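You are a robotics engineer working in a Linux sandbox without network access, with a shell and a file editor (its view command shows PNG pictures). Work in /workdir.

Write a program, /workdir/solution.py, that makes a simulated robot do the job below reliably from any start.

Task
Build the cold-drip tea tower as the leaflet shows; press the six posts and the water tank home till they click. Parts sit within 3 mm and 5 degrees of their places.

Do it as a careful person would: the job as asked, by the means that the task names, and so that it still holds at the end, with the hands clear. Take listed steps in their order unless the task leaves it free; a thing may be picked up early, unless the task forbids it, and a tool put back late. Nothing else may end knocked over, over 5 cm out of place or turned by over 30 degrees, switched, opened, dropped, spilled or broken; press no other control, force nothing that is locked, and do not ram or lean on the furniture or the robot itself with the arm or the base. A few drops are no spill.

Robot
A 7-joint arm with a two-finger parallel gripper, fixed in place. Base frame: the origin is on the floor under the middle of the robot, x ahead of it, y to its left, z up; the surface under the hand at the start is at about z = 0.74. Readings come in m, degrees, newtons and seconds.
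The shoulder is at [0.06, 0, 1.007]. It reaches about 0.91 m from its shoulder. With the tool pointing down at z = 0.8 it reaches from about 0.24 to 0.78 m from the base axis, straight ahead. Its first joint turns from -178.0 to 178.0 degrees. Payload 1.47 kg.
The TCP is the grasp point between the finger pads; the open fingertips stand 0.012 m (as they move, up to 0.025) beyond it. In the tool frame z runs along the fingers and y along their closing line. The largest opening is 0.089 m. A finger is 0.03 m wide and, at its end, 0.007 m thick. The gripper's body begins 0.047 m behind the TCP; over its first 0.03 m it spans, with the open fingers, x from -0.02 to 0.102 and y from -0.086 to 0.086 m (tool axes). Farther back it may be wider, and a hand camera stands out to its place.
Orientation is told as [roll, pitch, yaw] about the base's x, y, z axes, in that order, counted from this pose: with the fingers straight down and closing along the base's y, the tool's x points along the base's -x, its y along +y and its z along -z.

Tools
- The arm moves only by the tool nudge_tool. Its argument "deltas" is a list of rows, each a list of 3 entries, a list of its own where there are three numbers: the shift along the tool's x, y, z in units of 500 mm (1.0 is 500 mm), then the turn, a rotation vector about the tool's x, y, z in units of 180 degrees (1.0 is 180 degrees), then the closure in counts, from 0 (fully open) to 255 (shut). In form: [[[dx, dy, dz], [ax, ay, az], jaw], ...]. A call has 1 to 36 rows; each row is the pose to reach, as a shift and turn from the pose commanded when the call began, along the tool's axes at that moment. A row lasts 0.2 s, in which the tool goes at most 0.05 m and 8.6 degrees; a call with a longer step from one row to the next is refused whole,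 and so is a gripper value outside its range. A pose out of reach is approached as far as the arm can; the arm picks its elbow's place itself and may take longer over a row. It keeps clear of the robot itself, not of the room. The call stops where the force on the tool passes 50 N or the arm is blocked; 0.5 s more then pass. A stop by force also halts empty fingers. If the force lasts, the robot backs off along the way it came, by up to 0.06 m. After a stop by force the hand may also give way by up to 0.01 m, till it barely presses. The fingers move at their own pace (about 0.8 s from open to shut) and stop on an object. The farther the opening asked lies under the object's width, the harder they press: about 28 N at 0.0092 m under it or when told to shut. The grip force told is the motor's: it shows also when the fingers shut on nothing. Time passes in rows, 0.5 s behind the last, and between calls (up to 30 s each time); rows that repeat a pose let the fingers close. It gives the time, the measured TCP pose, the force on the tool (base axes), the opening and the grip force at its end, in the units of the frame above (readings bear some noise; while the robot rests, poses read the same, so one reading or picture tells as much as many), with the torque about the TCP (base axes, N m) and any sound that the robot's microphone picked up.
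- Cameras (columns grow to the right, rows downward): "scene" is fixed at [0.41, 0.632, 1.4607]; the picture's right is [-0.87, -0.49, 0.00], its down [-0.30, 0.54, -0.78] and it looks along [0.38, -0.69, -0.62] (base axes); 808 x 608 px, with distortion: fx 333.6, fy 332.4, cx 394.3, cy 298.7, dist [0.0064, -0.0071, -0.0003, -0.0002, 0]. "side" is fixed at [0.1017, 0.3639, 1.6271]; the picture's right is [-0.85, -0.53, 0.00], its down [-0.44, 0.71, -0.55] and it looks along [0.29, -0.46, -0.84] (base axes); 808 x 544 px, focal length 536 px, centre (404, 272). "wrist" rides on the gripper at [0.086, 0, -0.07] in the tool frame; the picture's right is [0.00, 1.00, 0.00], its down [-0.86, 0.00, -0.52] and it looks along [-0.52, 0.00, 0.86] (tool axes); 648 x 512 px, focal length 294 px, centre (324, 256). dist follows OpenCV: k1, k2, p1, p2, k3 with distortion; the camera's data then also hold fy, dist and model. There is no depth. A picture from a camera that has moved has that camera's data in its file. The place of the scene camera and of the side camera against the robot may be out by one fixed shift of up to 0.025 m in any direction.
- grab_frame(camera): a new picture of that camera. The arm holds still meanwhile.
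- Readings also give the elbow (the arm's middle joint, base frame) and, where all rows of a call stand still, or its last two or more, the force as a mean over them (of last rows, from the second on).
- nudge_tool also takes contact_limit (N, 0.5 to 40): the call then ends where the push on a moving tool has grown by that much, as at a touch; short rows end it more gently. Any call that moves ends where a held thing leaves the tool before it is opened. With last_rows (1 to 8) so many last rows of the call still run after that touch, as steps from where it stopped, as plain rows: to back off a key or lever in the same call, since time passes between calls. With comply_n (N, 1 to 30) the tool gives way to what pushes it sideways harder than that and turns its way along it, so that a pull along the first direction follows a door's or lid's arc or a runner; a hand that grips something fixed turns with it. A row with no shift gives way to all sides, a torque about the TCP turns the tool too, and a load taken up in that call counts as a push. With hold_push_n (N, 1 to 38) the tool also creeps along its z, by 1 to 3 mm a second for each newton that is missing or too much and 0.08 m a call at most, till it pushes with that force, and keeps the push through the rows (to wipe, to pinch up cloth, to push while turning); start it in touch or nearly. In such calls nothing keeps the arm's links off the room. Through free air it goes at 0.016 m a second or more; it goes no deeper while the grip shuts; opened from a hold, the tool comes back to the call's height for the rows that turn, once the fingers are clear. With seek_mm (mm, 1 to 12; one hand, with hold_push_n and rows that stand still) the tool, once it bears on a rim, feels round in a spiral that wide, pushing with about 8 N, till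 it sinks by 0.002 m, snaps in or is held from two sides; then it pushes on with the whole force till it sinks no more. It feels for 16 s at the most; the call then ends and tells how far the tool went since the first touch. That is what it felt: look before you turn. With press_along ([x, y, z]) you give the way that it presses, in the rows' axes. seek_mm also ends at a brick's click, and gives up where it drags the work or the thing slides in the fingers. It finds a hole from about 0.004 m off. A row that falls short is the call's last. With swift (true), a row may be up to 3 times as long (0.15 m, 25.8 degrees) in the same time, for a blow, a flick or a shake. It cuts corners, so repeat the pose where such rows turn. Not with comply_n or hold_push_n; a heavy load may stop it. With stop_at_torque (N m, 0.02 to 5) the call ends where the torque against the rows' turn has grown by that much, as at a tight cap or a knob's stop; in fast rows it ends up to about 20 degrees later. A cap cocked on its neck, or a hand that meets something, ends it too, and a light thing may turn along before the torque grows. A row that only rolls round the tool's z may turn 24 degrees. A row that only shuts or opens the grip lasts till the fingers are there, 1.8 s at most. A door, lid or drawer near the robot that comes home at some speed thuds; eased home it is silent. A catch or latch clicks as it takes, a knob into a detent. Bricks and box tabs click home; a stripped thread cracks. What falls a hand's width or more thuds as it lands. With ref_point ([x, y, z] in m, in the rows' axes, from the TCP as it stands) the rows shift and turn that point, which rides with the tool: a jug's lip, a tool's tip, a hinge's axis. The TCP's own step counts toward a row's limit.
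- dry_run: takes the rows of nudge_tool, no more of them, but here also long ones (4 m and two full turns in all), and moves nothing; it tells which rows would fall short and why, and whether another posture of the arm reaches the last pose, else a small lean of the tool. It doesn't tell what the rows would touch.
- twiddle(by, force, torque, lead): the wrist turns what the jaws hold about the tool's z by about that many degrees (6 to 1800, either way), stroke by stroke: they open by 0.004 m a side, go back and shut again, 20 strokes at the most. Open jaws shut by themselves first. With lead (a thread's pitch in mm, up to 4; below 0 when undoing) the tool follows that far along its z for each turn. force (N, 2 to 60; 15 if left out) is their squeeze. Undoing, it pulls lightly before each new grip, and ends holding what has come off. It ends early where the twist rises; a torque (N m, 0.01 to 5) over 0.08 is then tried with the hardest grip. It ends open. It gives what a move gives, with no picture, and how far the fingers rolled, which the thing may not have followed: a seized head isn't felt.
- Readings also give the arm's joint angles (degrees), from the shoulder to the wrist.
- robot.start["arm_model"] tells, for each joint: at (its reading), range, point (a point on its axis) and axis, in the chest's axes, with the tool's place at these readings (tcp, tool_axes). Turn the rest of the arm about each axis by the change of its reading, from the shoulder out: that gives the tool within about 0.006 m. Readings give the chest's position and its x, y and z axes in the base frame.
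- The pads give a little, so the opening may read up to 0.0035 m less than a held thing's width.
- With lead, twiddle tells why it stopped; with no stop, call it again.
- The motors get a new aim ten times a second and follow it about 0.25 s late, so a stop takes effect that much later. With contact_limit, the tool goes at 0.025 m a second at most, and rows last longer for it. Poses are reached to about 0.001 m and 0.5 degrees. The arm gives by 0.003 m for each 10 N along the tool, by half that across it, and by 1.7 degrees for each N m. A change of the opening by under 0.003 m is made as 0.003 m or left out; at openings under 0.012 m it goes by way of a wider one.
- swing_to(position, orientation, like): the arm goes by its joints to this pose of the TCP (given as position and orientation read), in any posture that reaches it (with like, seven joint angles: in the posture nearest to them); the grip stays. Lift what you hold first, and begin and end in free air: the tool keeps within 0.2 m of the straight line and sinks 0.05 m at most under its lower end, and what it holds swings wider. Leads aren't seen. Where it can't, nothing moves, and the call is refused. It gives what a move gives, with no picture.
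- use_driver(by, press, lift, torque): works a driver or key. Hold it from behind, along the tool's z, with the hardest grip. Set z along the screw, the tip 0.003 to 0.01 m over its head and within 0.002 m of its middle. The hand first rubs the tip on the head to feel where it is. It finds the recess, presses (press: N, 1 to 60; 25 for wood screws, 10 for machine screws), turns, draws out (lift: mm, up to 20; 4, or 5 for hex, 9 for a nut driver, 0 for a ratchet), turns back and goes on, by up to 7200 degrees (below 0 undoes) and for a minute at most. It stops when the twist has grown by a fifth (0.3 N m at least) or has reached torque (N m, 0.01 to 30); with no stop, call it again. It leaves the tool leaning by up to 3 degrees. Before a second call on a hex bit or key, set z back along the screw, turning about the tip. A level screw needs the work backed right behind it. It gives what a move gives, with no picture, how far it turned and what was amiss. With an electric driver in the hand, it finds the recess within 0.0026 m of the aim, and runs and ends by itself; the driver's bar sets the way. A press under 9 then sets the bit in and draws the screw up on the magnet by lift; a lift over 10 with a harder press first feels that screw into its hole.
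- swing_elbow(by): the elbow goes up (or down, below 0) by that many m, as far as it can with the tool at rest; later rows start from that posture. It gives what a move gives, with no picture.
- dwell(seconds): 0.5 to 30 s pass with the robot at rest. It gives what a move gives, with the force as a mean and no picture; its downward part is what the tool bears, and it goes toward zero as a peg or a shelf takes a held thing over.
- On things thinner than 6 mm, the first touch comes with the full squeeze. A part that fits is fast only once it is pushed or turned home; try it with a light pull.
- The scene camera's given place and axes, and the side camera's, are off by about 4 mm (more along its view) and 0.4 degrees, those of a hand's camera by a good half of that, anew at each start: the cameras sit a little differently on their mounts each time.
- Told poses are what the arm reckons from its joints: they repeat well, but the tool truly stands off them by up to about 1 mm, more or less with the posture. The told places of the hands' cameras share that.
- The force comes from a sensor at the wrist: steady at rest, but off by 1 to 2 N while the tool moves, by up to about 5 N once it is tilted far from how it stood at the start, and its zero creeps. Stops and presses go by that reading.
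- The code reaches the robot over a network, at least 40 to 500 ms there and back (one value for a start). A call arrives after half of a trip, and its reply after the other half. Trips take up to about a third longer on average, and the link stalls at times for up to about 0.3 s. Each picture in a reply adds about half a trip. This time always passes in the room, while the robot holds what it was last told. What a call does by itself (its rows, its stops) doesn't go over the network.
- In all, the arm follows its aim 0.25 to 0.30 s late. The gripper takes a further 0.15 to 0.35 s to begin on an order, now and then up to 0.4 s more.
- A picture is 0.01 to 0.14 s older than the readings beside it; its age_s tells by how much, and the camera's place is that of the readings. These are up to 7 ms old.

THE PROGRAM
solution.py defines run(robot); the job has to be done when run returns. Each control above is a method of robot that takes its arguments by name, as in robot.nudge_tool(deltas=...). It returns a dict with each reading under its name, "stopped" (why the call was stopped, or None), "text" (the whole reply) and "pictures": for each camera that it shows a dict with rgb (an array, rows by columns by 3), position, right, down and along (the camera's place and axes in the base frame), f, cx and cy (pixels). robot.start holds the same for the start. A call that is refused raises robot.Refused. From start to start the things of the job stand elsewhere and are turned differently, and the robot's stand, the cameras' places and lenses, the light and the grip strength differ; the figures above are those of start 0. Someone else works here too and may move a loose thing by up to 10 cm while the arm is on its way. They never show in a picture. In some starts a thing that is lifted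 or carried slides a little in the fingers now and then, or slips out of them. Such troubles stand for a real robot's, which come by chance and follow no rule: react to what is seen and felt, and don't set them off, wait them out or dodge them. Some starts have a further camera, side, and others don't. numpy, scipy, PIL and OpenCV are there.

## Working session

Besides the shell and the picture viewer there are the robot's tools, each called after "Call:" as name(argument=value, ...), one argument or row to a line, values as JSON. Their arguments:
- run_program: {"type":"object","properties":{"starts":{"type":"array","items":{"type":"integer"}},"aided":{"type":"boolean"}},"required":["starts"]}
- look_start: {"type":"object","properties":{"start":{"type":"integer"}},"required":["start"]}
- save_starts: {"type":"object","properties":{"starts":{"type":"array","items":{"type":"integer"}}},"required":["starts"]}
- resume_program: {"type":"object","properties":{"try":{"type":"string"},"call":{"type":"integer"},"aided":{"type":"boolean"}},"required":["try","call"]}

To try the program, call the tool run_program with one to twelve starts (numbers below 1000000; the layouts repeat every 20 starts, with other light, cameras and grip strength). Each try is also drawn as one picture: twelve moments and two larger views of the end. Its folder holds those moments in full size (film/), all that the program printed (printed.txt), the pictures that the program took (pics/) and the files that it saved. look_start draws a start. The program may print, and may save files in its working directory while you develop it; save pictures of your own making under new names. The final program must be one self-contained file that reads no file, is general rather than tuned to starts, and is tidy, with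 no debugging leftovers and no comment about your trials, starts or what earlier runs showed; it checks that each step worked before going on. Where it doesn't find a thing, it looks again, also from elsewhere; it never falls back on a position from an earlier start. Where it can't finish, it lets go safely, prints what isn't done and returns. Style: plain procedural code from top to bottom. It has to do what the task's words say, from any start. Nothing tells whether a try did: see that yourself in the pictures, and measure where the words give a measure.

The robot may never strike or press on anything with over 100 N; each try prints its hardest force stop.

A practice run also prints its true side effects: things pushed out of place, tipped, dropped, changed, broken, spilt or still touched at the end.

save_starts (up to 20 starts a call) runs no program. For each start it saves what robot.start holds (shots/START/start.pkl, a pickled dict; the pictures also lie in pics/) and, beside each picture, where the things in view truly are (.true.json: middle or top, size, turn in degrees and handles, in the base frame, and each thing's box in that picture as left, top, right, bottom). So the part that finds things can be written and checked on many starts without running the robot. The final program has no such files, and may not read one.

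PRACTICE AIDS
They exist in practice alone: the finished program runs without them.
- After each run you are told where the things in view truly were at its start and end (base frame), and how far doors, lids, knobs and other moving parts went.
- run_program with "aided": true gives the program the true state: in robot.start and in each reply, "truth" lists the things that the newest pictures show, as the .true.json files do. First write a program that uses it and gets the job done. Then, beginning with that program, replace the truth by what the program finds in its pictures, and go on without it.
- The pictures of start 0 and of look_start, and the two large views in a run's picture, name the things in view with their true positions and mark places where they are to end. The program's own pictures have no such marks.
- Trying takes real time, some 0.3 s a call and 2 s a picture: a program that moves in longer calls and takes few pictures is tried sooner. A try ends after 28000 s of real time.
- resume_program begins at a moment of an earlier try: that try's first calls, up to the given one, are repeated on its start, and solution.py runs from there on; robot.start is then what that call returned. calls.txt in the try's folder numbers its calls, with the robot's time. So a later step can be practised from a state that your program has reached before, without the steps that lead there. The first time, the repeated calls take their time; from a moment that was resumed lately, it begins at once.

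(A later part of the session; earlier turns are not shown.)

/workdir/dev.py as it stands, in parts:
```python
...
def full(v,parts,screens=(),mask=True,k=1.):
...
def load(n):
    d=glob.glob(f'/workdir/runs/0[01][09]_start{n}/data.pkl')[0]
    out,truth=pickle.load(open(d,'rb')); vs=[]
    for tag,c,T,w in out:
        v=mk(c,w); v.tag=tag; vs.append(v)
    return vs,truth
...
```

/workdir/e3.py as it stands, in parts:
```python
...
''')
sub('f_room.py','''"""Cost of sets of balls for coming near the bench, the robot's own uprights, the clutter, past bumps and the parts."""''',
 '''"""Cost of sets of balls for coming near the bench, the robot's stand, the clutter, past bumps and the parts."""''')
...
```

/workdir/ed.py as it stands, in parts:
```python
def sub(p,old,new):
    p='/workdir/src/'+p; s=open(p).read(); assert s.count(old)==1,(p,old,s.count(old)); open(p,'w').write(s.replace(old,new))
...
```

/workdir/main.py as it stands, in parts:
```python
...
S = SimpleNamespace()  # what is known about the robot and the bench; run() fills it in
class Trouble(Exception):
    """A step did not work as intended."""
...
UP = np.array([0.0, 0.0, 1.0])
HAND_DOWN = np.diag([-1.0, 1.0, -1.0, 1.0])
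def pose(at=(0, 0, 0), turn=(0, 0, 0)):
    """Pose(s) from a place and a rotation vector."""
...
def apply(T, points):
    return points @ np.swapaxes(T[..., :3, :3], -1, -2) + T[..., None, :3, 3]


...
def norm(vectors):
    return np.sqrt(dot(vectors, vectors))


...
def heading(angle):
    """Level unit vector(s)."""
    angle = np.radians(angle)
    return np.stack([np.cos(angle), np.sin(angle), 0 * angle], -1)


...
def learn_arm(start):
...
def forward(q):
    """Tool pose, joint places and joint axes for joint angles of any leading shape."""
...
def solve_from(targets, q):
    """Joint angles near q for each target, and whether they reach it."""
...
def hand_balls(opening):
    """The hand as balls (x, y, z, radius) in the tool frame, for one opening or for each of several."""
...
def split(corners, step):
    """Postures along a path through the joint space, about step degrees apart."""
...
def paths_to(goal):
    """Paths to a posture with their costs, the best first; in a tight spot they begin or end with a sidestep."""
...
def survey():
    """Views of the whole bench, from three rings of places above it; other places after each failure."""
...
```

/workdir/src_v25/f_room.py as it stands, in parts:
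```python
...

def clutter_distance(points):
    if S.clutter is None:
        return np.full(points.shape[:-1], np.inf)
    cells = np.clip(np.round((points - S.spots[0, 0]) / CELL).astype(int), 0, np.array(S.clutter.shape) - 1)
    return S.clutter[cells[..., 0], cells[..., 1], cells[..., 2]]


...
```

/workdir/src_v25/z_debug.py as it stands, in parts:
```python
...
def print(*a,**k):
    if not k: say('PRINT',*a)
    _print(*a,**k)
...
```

View /workdir/v/m.png

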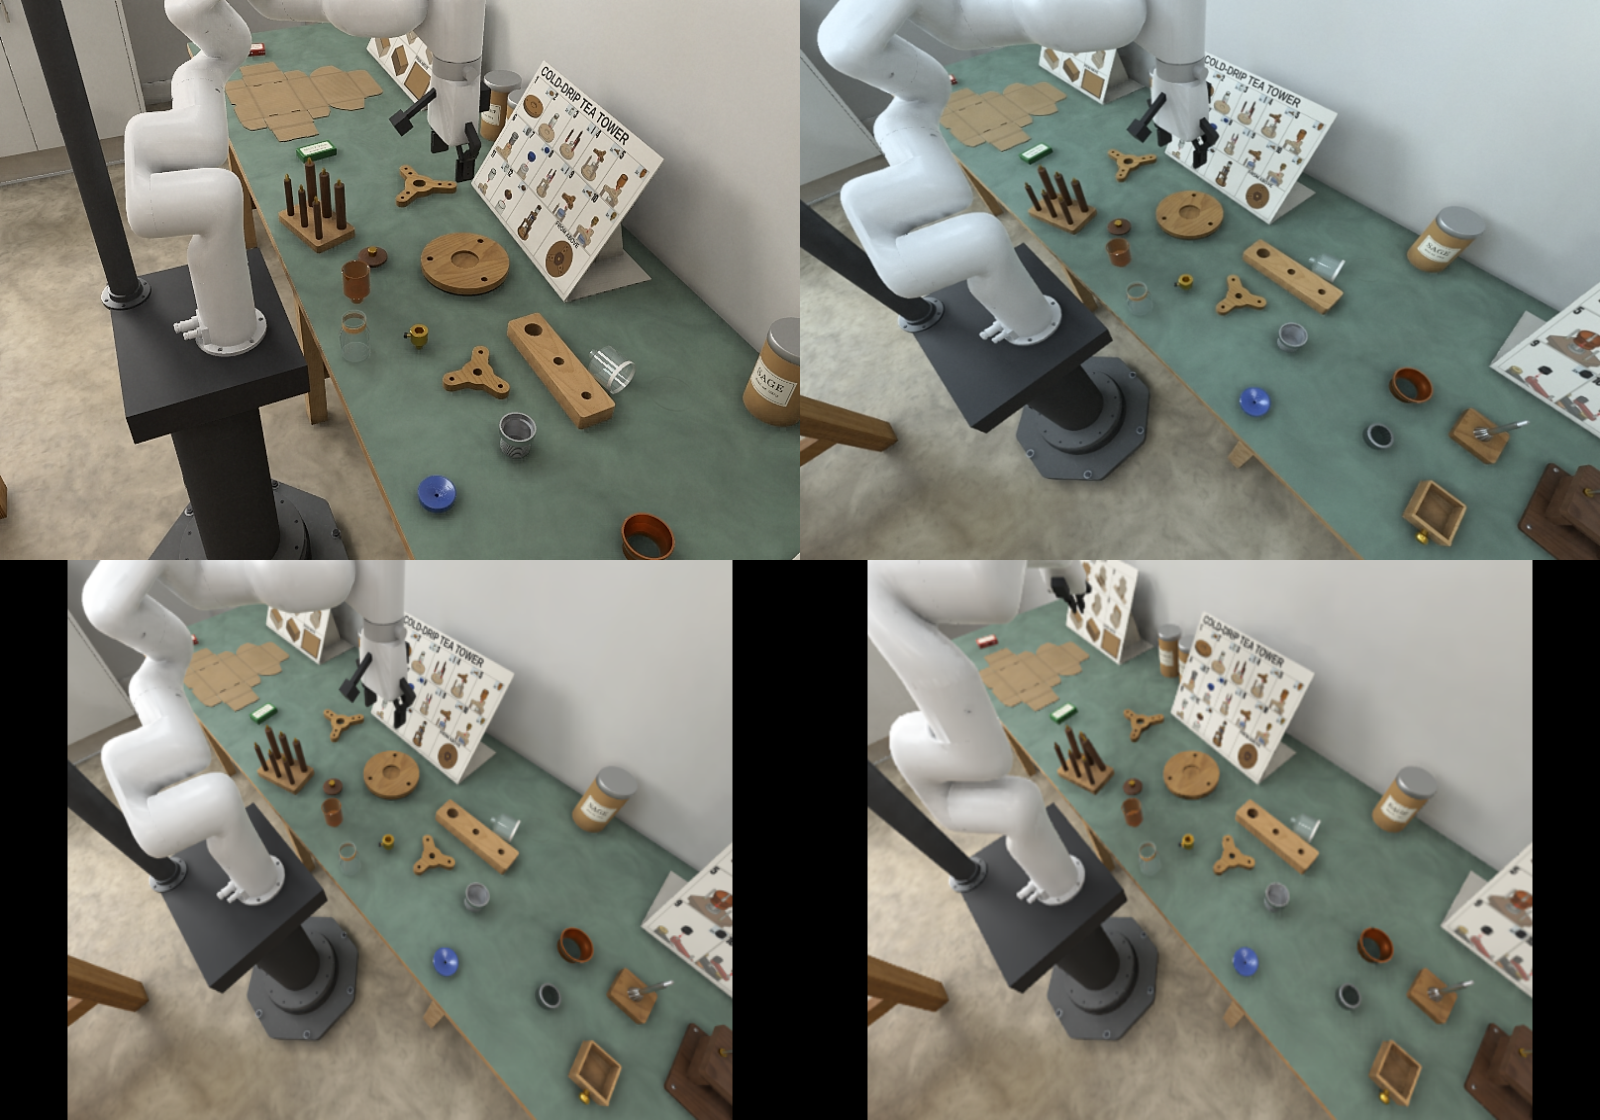

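```bash
cd /workdir; export OMP_NUM_THREADS=1 OPENBLAS_NUM_THREADS=1; cat dev.py | head -70; cat src/b_arm.py; grep -n "def hand_balls" -A22 src/*.py
```

```text
import glob,pickle,time,json,os,sys
_src=''.join(open(f).read() for f in sorted(glob.glob('/workdir/src/[a-w]_*.py')))
exec(compile(_src,'/workdir/main.py','exec')); open('/workdir/main.py','w').write(_src)
S.mount_error=np.eye(4); S.table=740.; S.held=None; S.clutter=None; S.parts=[]; S.bumps=[]; S.failures=0; S.jarred=False; S.misses=[]
learn_arm(pickle.load(open('/workdir/shots/0/start.pkl','rb')))
def mk(c,w=89.):
    v=make_view(c,w); v.rgb=c['rgb']; return v
def crop(v,parts,centre=None,half=60,size=320,screens=(),mask=False):
    centre=middle_of(parts[0]) if centre is None else centre
    uv,d=project(v,centre); k=size/2/(half*v.focal/d)
    M=np.array([[k,0,size/2-uv[0]*k],[0,k,size/2-uv[1]*k]])
    im=v.rgb[...,::-1].copy()
    if mask: im[...,2]=np.where(v.open==0,np.minimum(255,im[...,2]+60.),im[...,2])
    im=cv2.warpAffine(im,M,(size,size),flags=cv2.INTER_CUBIC)
    if parts:
      e=visible_edges(v,parts,list(screens))
      if len(e):
        o,w,_=match_edges(v,e,.7)
        for p,ww in zip(project(v,e[:,0])[0]@M[:,:2].T+M[:,2],w): cv2.circle(im,(int(p[0]*16),int(p[1]*16)),14,(0,255,0) if ww>.4 else (255,0,255),-1,cv2.LINE_AA,4)
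    return im
def full(v,parts,screens=(),mask=True,k=1.):
    im=v.rgb[...,::-1].copy()
    if mask: im[...,2]=np.where(v.open==0,np.minimum(255,im[...,2]+60.),im[...,2])
    im=cv2.resize(im,None,fx=k,fy=k,interpolation=cv2.INTER_CUBIC)
    if parts:
      e=visible_edges(v,parts,list(screens))
      if len(e):
        o,w,_=match_edges(v,e,.7)
        for p,ww in zip((project(v,e[:,0])[0]+.5)*k-.5,w): cv2.circle(im,(int(p[0]*16),int(p[1]*16)),10,(0,255,0) if ww>.4 else (255,0,255),-1,cv2.LINE_AA,4)
    return im
def sheet(ims,cols,name='v/m.png'):
    ims=list(ims)
    while len(ims)%cols: ims.append(0*ims[0])
    cv2.imwrite('/workdir/'+name,np.vstack([np.hstack(ims[i:i+cols]) for i in range(0,len(ims),cols)]))
def label(im,t): cv2.putText(im,t,(3,14),0,.45,(0,255,255),1); return im
np.set_printoptions(precision=2,suppress=True,linewidth=170)
NAMES={'tower foot':'foot','small carafe':'carafe','large oak shelf':'large shelf','amber brewing glass':'amber glass','steel infuser':'infuser','drip dish':'dish','small oak shelf':'small shelf','drip nozzle':'nozzle','tank lid':'lid','thick post':'thick post','thin post':'thin post','water tank':'tank'}
def load(n):
    d=glob.glob(f'/workdir/runs/0[01][09]_start{n}/data.pkl')[0]
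    out,truth=pickle.load(open(d,'rb')); vs=[]
    for tag,c,T,w in out:
        v=mk(c,w); v.tag=tag; vs.append(v)
    return vs,truth
def loadrun(d):
    d=glob.glob('/workdir/runs/'+d+'*')[-1]
    L=pickle.load(open(d+'/log.pkl','rb'))
    S.mount_error,S.table=L[2],L[3]; S.parts=[make_part(*a) for a in L[1]]
    def get(n):
        c,png,w=L[0][n][:3]; v=mk(dict(c,rgb=cv2.imdecode(png,1)),w); v.n=n; v.extra=L[0][n][3:]; return v
    learn_green([get(n) for n in range(0,min(17,len(L[0])),2)])
    return get,L
def handview(h):
    S.mount_error,S.table=h['mount'],h['table']
    v=mk(dict(h['c'],rgb=cv2.imdecode(h['png'],1)),h['w']); v.n=h['n']
    p=make_part(h['kind'],v.tool@h['grip'])
    S.parts=[]
    for k,T,pl in h['st']:
        if k==h['kind'] and pl is None and norm(T[:3,3]-p.pose[:3,3])<60: continue
        S.parts.append(make_part(k,T)); S.parts[-1].place=pl
    S.parts.append(p); S.held,S.grip,S.width=p,h['grip'],GRIPS[p.kind][0][0]
    return v,p
def loadstate(run,call):
    d=pickle.load(open(glob.glob(f'/workdir/runs/{run}*/state{call}.pkl')[0],'rb')); S.parts=[]; S.held=None; S.chance=np.random.default_rng(0)
    for k,T,pl in d.pop('parts'): S.parts.append(make_part(k,T)); S.parts[-1].place=pl; S.parts[-1].score=.5
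    for p in tower()[1:]: p.step=min((s for s in STEPS if s.kind==p.kind),key=lambda s:norm(s.place[:3,3]-p.place[:3,3]))
    S.__dict__.update(d); S.clutter=np.float32(S.clutter)
def held_goal(part,step,way):
    S.held,S.width,S.grip,S.opening=part,way.width,inv(way.grasp),way.width
    S.tool=pose(40*UP)@way.start@way.grasp; S.q=near_posture(S.tool,way.posture); part.pose=S.tool@S.grip
    goals,depth=(goals_of(step),step.depth) if way.rest is None else (way.rest,15)


# ---------------------------------------------------------------- the arm

WRIST_CAMERA = pose((86, 0, -70.3)) @ pitch(-31.13) @ spin(90)
FULL_OPENING = 89.0


def learn_arm(start):
    model = start["arm_model"]
    S.zero = np.array(model["at"])
    S.limits = np.array(model["range"]) + (4, -4)
    S.limits[3, 0] = 32  # keeps the elbow bent
    chest = 1000 * np.array(start["chest position"])
    S.pivots = 1000 * np.array(model["point"]) + chest
    S.axes = unit(np.array(model["axis"]))
    S.twists = np.zeros((7, 4, 4))
    S.twists[:, :3, :3] = np.cross(np.eye(3), S.axes[:, None])
    S.twists[:, :3, 3] = np.cross(S.pivots, S.axes)
    S.tool_at_zero = pose(1000 * np.array(model["tcp"]) + chest)
    S.tool_at_zero[:3, :3] = Rotation.from_matrix(np.array(model["tool_axes"]).T).as_matrix()
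    S.shoulder = S.pivots[1]


def forward(q):
    """Tool pose, joint places and joint axes for joint angles of any leading shape."""
    angles = np.radians(q - S.zero)[..., None, None]
    turns = np.eye(4) + np.sin(angles) * S.twists + (1 - np.cos(angles)) * (S.twists @ S.twists)
    for j in range(1, 7):
        turns[..., j, :, :] = turns[..., j - 1, :, :] @ turns[..., j, :, :]
    pivots = (turns[..., :3, :3] @ S.pivots[..., None])[..., 0] + turns[..., :3, 3]
    axes = (turns[..., :3, :3] @ S.axes[..., None])[..., 0]
    return turns[..., 6, :, :] @ S.tool_at_zero, pivots, axes


def solve_from(targets, q):
    """Joint angles near q for each target, and whether they reach it."""
    q = np.array(np.broadcast_to(q, (len(targets), 7)), float)
    ease = np.array([1, 1, 0.3, 1, 1, 1, 1])
    missing = np.arange(len(q))
    for _ in range(40):
        tool, pivots, axes = forward(q[missing])
        turn = np.radians(turn_of(targets[missing] @ inv(tool)))
        error = np.hstack([targets[missing, :3, 3] - tool[:, :3, 3], 300 * turn])
        J = np.concatenate([np.cross(axes, tool[:, None, :3, 3] - pivots), 300 * axes], 2) * ease[:, None]
        step = ease * (J @ np.linalg.solve(np.swapaxes(J, 1, 2) @ J + 100 * np.eye(6), error[..., None]))[..., 0]
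        step /= np.maximum(1, np.abs(step).max(1, keepdims=True) / 0.4)
        q[missing] = np.clip(q[missing] + np.degrees(step), *S.limits.T)
        missing = missing[norm(error) > 0.5]
        if not len(missing):
            break
    return q, ~np.isin(np.arange(len(q)), missing)


def strain(q):
    """How awkward a posture is: twisted, stretched out, folded up, or with a straight wrist."""
    twist = (q[..., 2] / 90) ** 2 + (q[..., 4] / 120) ** 2 + (q[..., 6] / 150) ** 6
    elbow = (np.maximum(0, np.abs(q[..., 3] - 100) - 50) / 20) ** 2
    return twist + elbow + (np.maximum(0, 20 - np.abs(q[..., 5])) / 10) ** 2


def solve(targets):
    """The easiest posture for each target, and its strain (infinite where there is none)."""
    count = len(targets)
    seeds = np.tile([0.0, 10, 0, 100, 0, 60, 0], (3, count, 1))
    seeds[2, :, 5] = -30
    seeds[..., 0] = bearing(targets[:, :3, 3] - 200 * targets[:, :3, 2] - S.shoulder)
    for k, seed in enumerate(seeds):
        roll = bearing((inv(forward(seed)[0]) @ targets)[:, :3, 0])
        seed[:, 6] = np.clip(roll - 360 * np.sign(roll) * (k == 1), -160, 160)
    q, reached = solve_from(np.tile(targets, (3, 1, 1)), seeds.reshape(-1, 7))
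    cost = np.where(reached, strain(q), np.inf).reshape(3, count)
    return q.reshape(3, count, 7)[cost.argmin(0), np.arange(count)], cost.min(0)
src/c_shapes.py:182:def hand_balls(opening):
src/c_shapes.py-183-    """The hand as balls (x, y, z, radius) in the tool frame, for one opening or for each of several."""
src/c_shapes.py-184-    if np.ndim(opening):
src/c_shapes.py-185-        openings, which = np.unique(opening, return_inverse=True)
src/c_shapes.py-186-        return np.array([hand_balls(one) for one in openings])[which]
src/c_shapes.py-187-    y, z = opening / 2, fingertip(opening)
src/c_shapes.py-188-    half = [(x, y + out, z - back, 2) for x in np.linspace(-13, 13, 5) for out in (2, 5.5) for back in (2, 7)]
src/c_shapes.py-189-    half += [(x, y + out, z - back, 4) for x in (-11, -4, 4, 11) for out in (4, 12) for back in (13, 21, 29, 37, 45)]
src/c_shapes.py-190-    half += [(0, y + 11, z - 52, 12), (0, y + 21, z - 61, 12), (0, y + 32, z - 72, 12)]
src/c_shapes.py-191-    half += [(0, (y + 30) / 2, (z - 110) / 2, 12), (97, 9, -82, 19)]
src/c_shapes.py-192-    half += [(3.5, out, height, 24) for out in (10, 30) for height in (-68, -95, -125)]
src/c_shapes.py-193-    whole = [(-42, 0, -100, 24), (55, 0, -110, 12), (75, 0, -98, 12)]
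src/c_shapes.py-194-    whole += [(0, 0, -165, 40), (0, -38, -168, 18), (0, 0, -205, 40)]
src/c_shapes.py-195-    return np.vstack([half, np.multiply(half, (1, -1, 1, 1)), whole])
```

```bash
cd /workdir; export OMP_NUM_THREADS=1 OPENBLAS_NUM_THREADS=1; cat > u62.py <<'E'
from dev import *
import dev
low=[]
def travel(goal):
    cost,path=paths_to(goal)[0]
    ps=split([S.q,*path],2); tools=forward(ps)[0]
    b=hand_balls(S.opening); z=(apply(tools,b[:,:3])[...,2]-b[:,3]).min(1)-740
    _,piv,_=forward(ps)
    low.append((int(z.min()),int(piv[:,5,2].min()-740-60),round(cost,1),len(path))); S.q=goal
    if z.min()<220: print('   ',S.q.round(),[p.round().tolist() for p in path], tools[z.argmin(),:3,3])
dev.__dict__['travel']=travel; dev.__dict__['snap']=lambda:None
for n in range(20):
    st=pickle.load(open(f'shots/{n}/start.pkl','rb')); learn_arm(st); S.q=np.array(st['joint angles']); S.opening=14; S.parts=[]; S.clutter=None; low.clear()
    q0=S.q.copy()
    survey(); print(n,q0.round(),'z0',int(forward(q0)[0][2,3]-740),'first',low[0],'others',min(l[0] for l in low[1:]),len(low))
E
python u62.py
```

```text
0 [-63.  -6.   0. 116.   0.  70. 117.] z0 270 first (250, 461, np.float64(1.0), 1) others 287 23
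1 [  57.  -10.    0.  113.    0.   77. -122.] z0 317 first (295, 507, np.float64(1.1), 2) others 287 23
2 [  42.   -4.    1.  100.    0.   84. -137.] z0 356 first (333, 544, np.float64(1.1), 2) others 287 23
3 [  69.  -36.  -35.  123.  -20.   88. -139.] z0 345 first (323, 534, np.float64(1.1), 2) others 287 23
4 [  93.  -35.  -59.  119.  -30.   81. -136.] z0 291 first (272, 484, np.float64(1.2), 2) others 287 23
5 [-39. -10.   2. 112.   0.  78. 143.] z0 322 first (299, 510, np.float64(1.1), 2) others 287 23
6 [  56.  -16.  -22.  119.   -6.   76. -143.] z0 309 first (287, 499, np.float64(1.1), 2) others 287 23
7 [  76.  -46.  -56.  118.  -37.   92. -151.] z0 319 first (302, 513, np.float64(1.2), 2) others 287 23
8 [  95.  -34.  -61.  123.  -30.   77. -134.] z0 265 first (246, 457, np.float64(1.2), 2) others 287 23
9 [-33.  -4.  -9. 108.  -1.  76. 138.] z0 309 first (286, 497, np.float64(1.1), 2) others 287 23
10 [  54.  -40.  -38.  124.  -23.   90. -157.] z0 340 first (318, 530, np.float64(1.2), 2) others 287 23
11 [-48. -11.  -1. 122.  -0.  70. 132.] z0 270 first (249, 460, np.float64(1.0), 2) others 287 23
12 [  67.  -41.  -39.  128.  -24.   87. -143.] z0 318 first (298, 509, np.float64(1.1), 2) others 287 23
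13 [ 92. -24.  -0. 131.   0.  73. -88.] z0 283 first (263, 475, np.float64(1.0), 1) others 287 23
14 [-104.  -49.   66.  124.   44.   84.  125.] z0 244 first (229, 440, np.float64(1.2), 2) others 287 23
15 [ 90.  -9.   1. 106.   0.  83. -89.] z0 352 first (329, 541, np.float64(1.1), 1) others 287 23
16 [  89.  -45.  -64.  123.  -40.   83. -140.] z0 257 first (241, 452, np.float64(1.2), 2) others 287 23
17 [  71.  -26.  -40.  132.  -18.   69. -140.] z0 247 first (228, 439, np.float64(1.0), 2) others 287 23
18 [  87.  -38.  -69.  120.  -36.   78. -149.] z0 254 first (236, 447, np.float64(1.2), 2) others 287 23
19 [ 89. -16.   2. 118.   0.  79. -90.] z0 326 first (304, 516, np.float64(1.0), 1) others 287 23
```

Call:
save_starts(
  starts=[171,179,180,181,182,183,184,185,186,187],
)

```text
shots/171: start.pkl, pics/000_scene.true.json, pics/000_wrist.true.json, pics/000_side.true.json
shots/179: start.pkl, pics/000_scene.true.json, pics/000_wrist.true.json, pics/000_side.true.json
shots/180: start.pkl, pics/000_scene.true.json, pics/000_wrist.true.json, pics/000_side.true.json
shots/181: start.pkl, pics/000_scene.true.json, pics/000_wrist.true.json, pics/000_side.true.json
shots/182: start.pkl, pics/000_scene.true.json, pics/000_wrist.true.json, pics/000_side.true.json
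shots/183: start.pkl, pics/000_scene.true.json, pics/000_wrist.true.json, pics/000_side.true.json
shots/184: start.pkl, pics/000_scene.true.json, pics/000_wrist.true.json, pics/000_side.true.json
shots/185: start.pkl, pics/000_scene.true.json, pics/000_wrist.true.json, pics/000_side.true.json
shots/186: start.pkl, pics/000_scene.true.json, pics/000_wrist.true.json, pics/000_side.true.json
shots/187: start.pkl, pics/000_scene.true.json, pics/000_wrist.true.json, pics/000_side.true.json
```

```bash
cd /workdir; export OMP_NUM_THREADS=1 OPENBLAS_NUM_THREADS=1; sed -i 's/for n in range(20):/for n in [171,*range(179,188)]:/' u62.py; python u62.py; python - <<'E'
import pickle,numpy as np
st=pickle.load(open('/workdir/shots/171/start.pkl','rb')); print({k:v for k,v in st.items() if k not in('pictures','text','arm_model')})
E
```

```text
    [ 90. -31.  -0. 124.  -0.  87.   0.] [[83.0, 31.0, -79.0, 121.0, 35.0, 94.0, 87.0], [86.0, -0.0, -39.0, 122.0, 17.0, 91.0, 43.0], [90.0, -31.0, -0.0, 124.0, -0.0, 87.0, 0.0]] [353.29 153.19 880.75]
171 [  79.   62. -118.  119.   52.   98.  130.] z0 273 first (111, 319, np.float64(1.1), 3) others 287 23
179 [  95.  -34.  -62.  124.  -31.   76. -134.] z0 254 first (236, 448, np.float64(1.1), 2) others 287 23
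180 [  68.  -17.  -36.  119.  -10.   76. -144.] z0 301 first (279, 491, np.float64(1.1), 2) others 287 23
181 [  73.  -14.   -0.  123.   -0.   70. -108.] z0 274 first (254, 466, np.float64(1.0), 1) others 287 23
182 [-41. -13.   8. 118.   2.  75. 146.] z0 303 first (280, 491, np.float64(1.1), 2) others 287 23
183 [-44. -15.  23. 126.   6.  68. 156.] z0 259 first (238, 449, np.float64(1.1), 2) others 287 23
184 [  85.  -40.  -63.  114.  -35.   88. -150.] z0 310 first (292, 503, np.float64(1.2), 2) others 287 23
185 [  93.  -36.  -56.  121.  -30.   83. -133.] z0 298 first (279, 490, np.float64(1.2), 2) others 287 23
186 [ 82. -10.   1. 113.   0.  76. -97.] z0 311 first (290, 502, np.float64(1.0), 1) others 287 23
187 [  45.   -8.  -16.  118.   -2.   69. -150.] z0 268 first (247, 459, np.float64(1.1), 2) others 287 23
{'stopped': None, 'clock': 0.0, 'position': [0.4611, -0.0402, 1.013], 'orientation': [0.0, 0.0, 0.1], 'force': [0.0, 0.0, 0.0], 'moment': [0.0, 0.0, 0.0], 'opening': 0.0887, 'finger_force': 0.1, 'joint angles': [79.1, 62.0, -118.2, 119.3, 51.8, 97.7, 129.9], 'elbow': [0.1521, 0.2342, 1.1662], 'chest position': [0.0, -0.0002, 1.007], 'chest axes': [[1.0, 0.0004, 0.0], [-0.0004, 1.0, 0.0], [0.0, 0.0, 1.0]]}
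```

```bash
cd /workdir; export OMP_NUM_THREADS=1 OPENBLAS_NUM_THREADS=1; cp -r src src_v26; python - <<'E'
from ed import *
sub('f_room.py','''def clutter_distance(points):
    if S.clutter is None:
        return np.full(points.shape[:-1], np.inf)
''','''def clutter_distance(points):
    """How far points are from the clutter. Till that is mapped, it is taken to stand everywhere."""
    if S.clutter is None:
        return points[..., 2] - S.table - 220
''')
E
cat > u63.py <<'E'
from dev import *
import dev
low=[]
class Done(Exception): pass
def travel(goal):
    cost,path=paths_to(goal)[0]
    ps=split([S.q,*path],2); tools=forward(ps)[0]
    b=hand_balls(S.opening); z=(apply(tools,b[:,:3])[...,2]-b[:,3]).min(1)-740
    _,piv,_=forward(ps)
    r=norm((tools[:,:3,3]-S.shoulder)[:,:2])
    low.append((int(z.min()),int(piv[:,3,2].min()-740-70),round(float(cost),1),len(path),'far %d z there %d'%(r.max(),z[r.argmax()])))
    if cost>50: raise Trouble('x')
    S.q=goal
    raise Done
dev.__dict__['travel']=travel; dev.__dict__['snap']=lambda:None
st=pickle.load(open(f'shots/171/start.pkl','rb')); learn_arm(st)
rng=np.random.default_rng(0)
qs=[np.array(st['joint angles'])]
while len(qs)<40:
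    T=pose(np.r_[S.shoulder[:2],0]+rng.uniform(330,520)*heading(rng.uniform(-70,80))+rng.uniform(985,1100)*UP)@HAND_DOWN
    q,ok=solve_from(T[None],np.array([rng.uniform(-120,120),rng.uniform(-60,70),rng.uniform(-140,140),120,rng.uniform(-50,50),90,rng.uniform(-150,150)]))
    if ok[0] and forward(q[0])[1][3,2]>1050: qs.append(q[0])
for q0 in qs:
    S.q=q0; S.opening=14; S.parts=[]; S.clutter=None; low.clear()
    try: survey()
    except Done: pass
    print(q0.round(),'z0',int(forward(q0)[0][2,3]-740),low[-1],len(low))
E
python u63.py
```

```text
[  79.   62. -118.  119.   52.   98.  130.] z0 273 (248, 362, 1.7, 6, 'far 410 z there 313') 1
[-155.    7.  128.  118.   -6.   67.  155.] z0 249 (236, 485, 1.5, 5, 'far 456 z there 281') 1
[-149.   11. -145.  108.    6.   81. -115.] z0 338 (295, 474, 133.4, 7, 'far 481 z there 364') 23
[-55.  61. 127. 123. -45. 100. -98.] z0 305 (266, 371, 1.9, 6, 'far 428 z there 328') 1
[-137.   26. -171.  124.    4.   82. -129.] z0 335 (255, 474, 133.2, 10, 'far 395 z there 303') 23
[ 113.   71. -122.  122.   56.  104.  161.] z0 267 (252, 325, 1.9, 6, 'far 401 z there 343') 1
[-51.  20. 132. 117. -15.  77. -93.] z0 302 (280, 484, 1.7, 6, 'far 439 z there 280') 1
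[  71.  -36.  -54.  110.  -28.   92. -159.] z0 356 (334, 453, 1.2, 2, 'far 390 z there 335') 1
[  -4.    2.   29.   94.   -1.   84. -155.] z0 355 (330, 485, 1.3, 3, 'far 484 z there 330') 1
[   6.  -12.   32.  121.    7.   69. -144.] z0 265 (242, 485, 1.3, 3, 'far 424 z there 242') 1
[-50.  53. 129. 129. -38.  91. -87.] z0 288 (261, 402, 1.9, 6, 'far 427 z there 337') 1
[-44.  -8. -12. 115.  -2.  73. 125.] z0 290 (268, 485, 1.0, 2, 'far 437 z there 268') 1
[  50.  -26.   16.  125.    7.   80. -117.] z0 323 (300, 474, 1.1, 2, 'far 351 z there 300') 1
[ 106.  -12.  -48.  112.   -9.   76. -118.] z0 306 (283, 474, 1.1, 2, 'far 433 z there 283') 1
[ -10.    1.   23.  109.   -0.   70. -166.] z0 270 (247, 485, 1.2, 2, 'far 478 z there 247') 1
[131.   6. 171. 116.  -1.  70. 122.] z0 273 (251, 484, 133.8, 12, 'far 490 z there 390') 23
[ -52.   45.  108.  115.  -42.   84. -112.] z0 260 (246, 420, 1.7, 5, 'far 454 z there 305') 1
[-92.   9.  42.  97.  -6.  76. 131.] z0 296 (272, 481, 1.0, 2, 'far 511 z there 272') 1
[  52.  -46.  -48.  127.  -32.   89. -165.] z0 304 (286, 427, 1.2, 2, 'far 343 z there 286') 1
[-128.    4. -166.  102.    1.   81. -114.] z0 339 (235, 474, 137.0, 7, 'far 461 z there 332') 23
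[  21.   -8.  -10.  110.   -1.   78. -168.] z0 322 (298, 474, 1.2, 2, 'far 436 z there 298') 1
[  73.  -88.  -42.  112.  -65.  133. -165.] z0 326 (316, 257, 1.3, 2, 'far 370 z there 316') 1
[  54.   61. -105.   99.   59.   98.  129.] z0 263 (248, 355, 1.7, 5, 'far 518 z there 318') 1
[ -62.   23.   93.  109.  -23.   74. -141.] z0 267 (253, 470, 1.4, 4, 'far 483 z there 300') 1
[ -18.   -7.   35.  114.    4.   72. -165.] z0 284 (261, 485, 1.1, 2, 'far 447 z there 261') 1
[  17.  -15.   55.  114.   12.   75. -113.] z0 294 (270, 474, 1.2, 2, 'far 434 z there 270') 1
[  36.    2.   -8.  107.    0.   71. -152.] z0 273 (253, 474, 1.1, 2, 'far 482 z there 253') 1
[ 114.  -54.  -66.   93.  -51.  108. -139.] z0 359 (334, 389, 1.4, 2, 'far 458 z there 345') 1
[141.   2. 171. 111.  -0.  71. 132.] z0 277 (255, 475, 131.9, 12, 'far 516 z there 332') 23
[ 26. -29. -48. 119. -22.  83. 165.] z0 319 (297, 469, 1.2, 2, 'far 385 z there 297') 1
[  21.  -30.   13.  128.    7.   81. -149.] z0 322 (299, 474, 1.2, 2, 'far 330 z there 299') 1
[-41. -29.  -2. 133.  -1.  76. 138.] z0 293 (270, 479, 1.1, 2, 'far 415 z there 332') 1
[-147.  -40.   75.  100.   38.   91.  105.] z0 324 (307, 433, 1.4, 2, 'far 469 z there 307') 1
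[-21. -30. -18. 136.  -9.  73. 146.] z0 272 (250, 476, 1.1, 2, 'far 415 z there 332') 1
[  62.   75. -126.  116.   58.  113.  114.] z0 301 (285, 312, 1.9, 6, 'far 402 z there 349') 1
[   8.   86. -131.  126.   59.  119.   52.] z0 278 (251, 261, 1.9, 6, 'far 424 z there 344') 1
[-21. -24.   5. 130.   2.  74. 163.] z0 288 (265, 485, 1.1, 2, 'far 415 z there 332') 1
[-20.  10. -49. 104.   8.  69. 109.] z0 252 (228, 480, 1.1, 2, 'far 508 z there 228') 1
[  24.   88. -139.  109.   68.  135.   86.] z0 328 (298, 253, 1.9, 6, 'far 400 z there 369') 1
[-76. -12.  32. 107.   7.  83. 134.] z0 351 (327, 485, 1.1, 2, 'far 424 z there 327') 1
```

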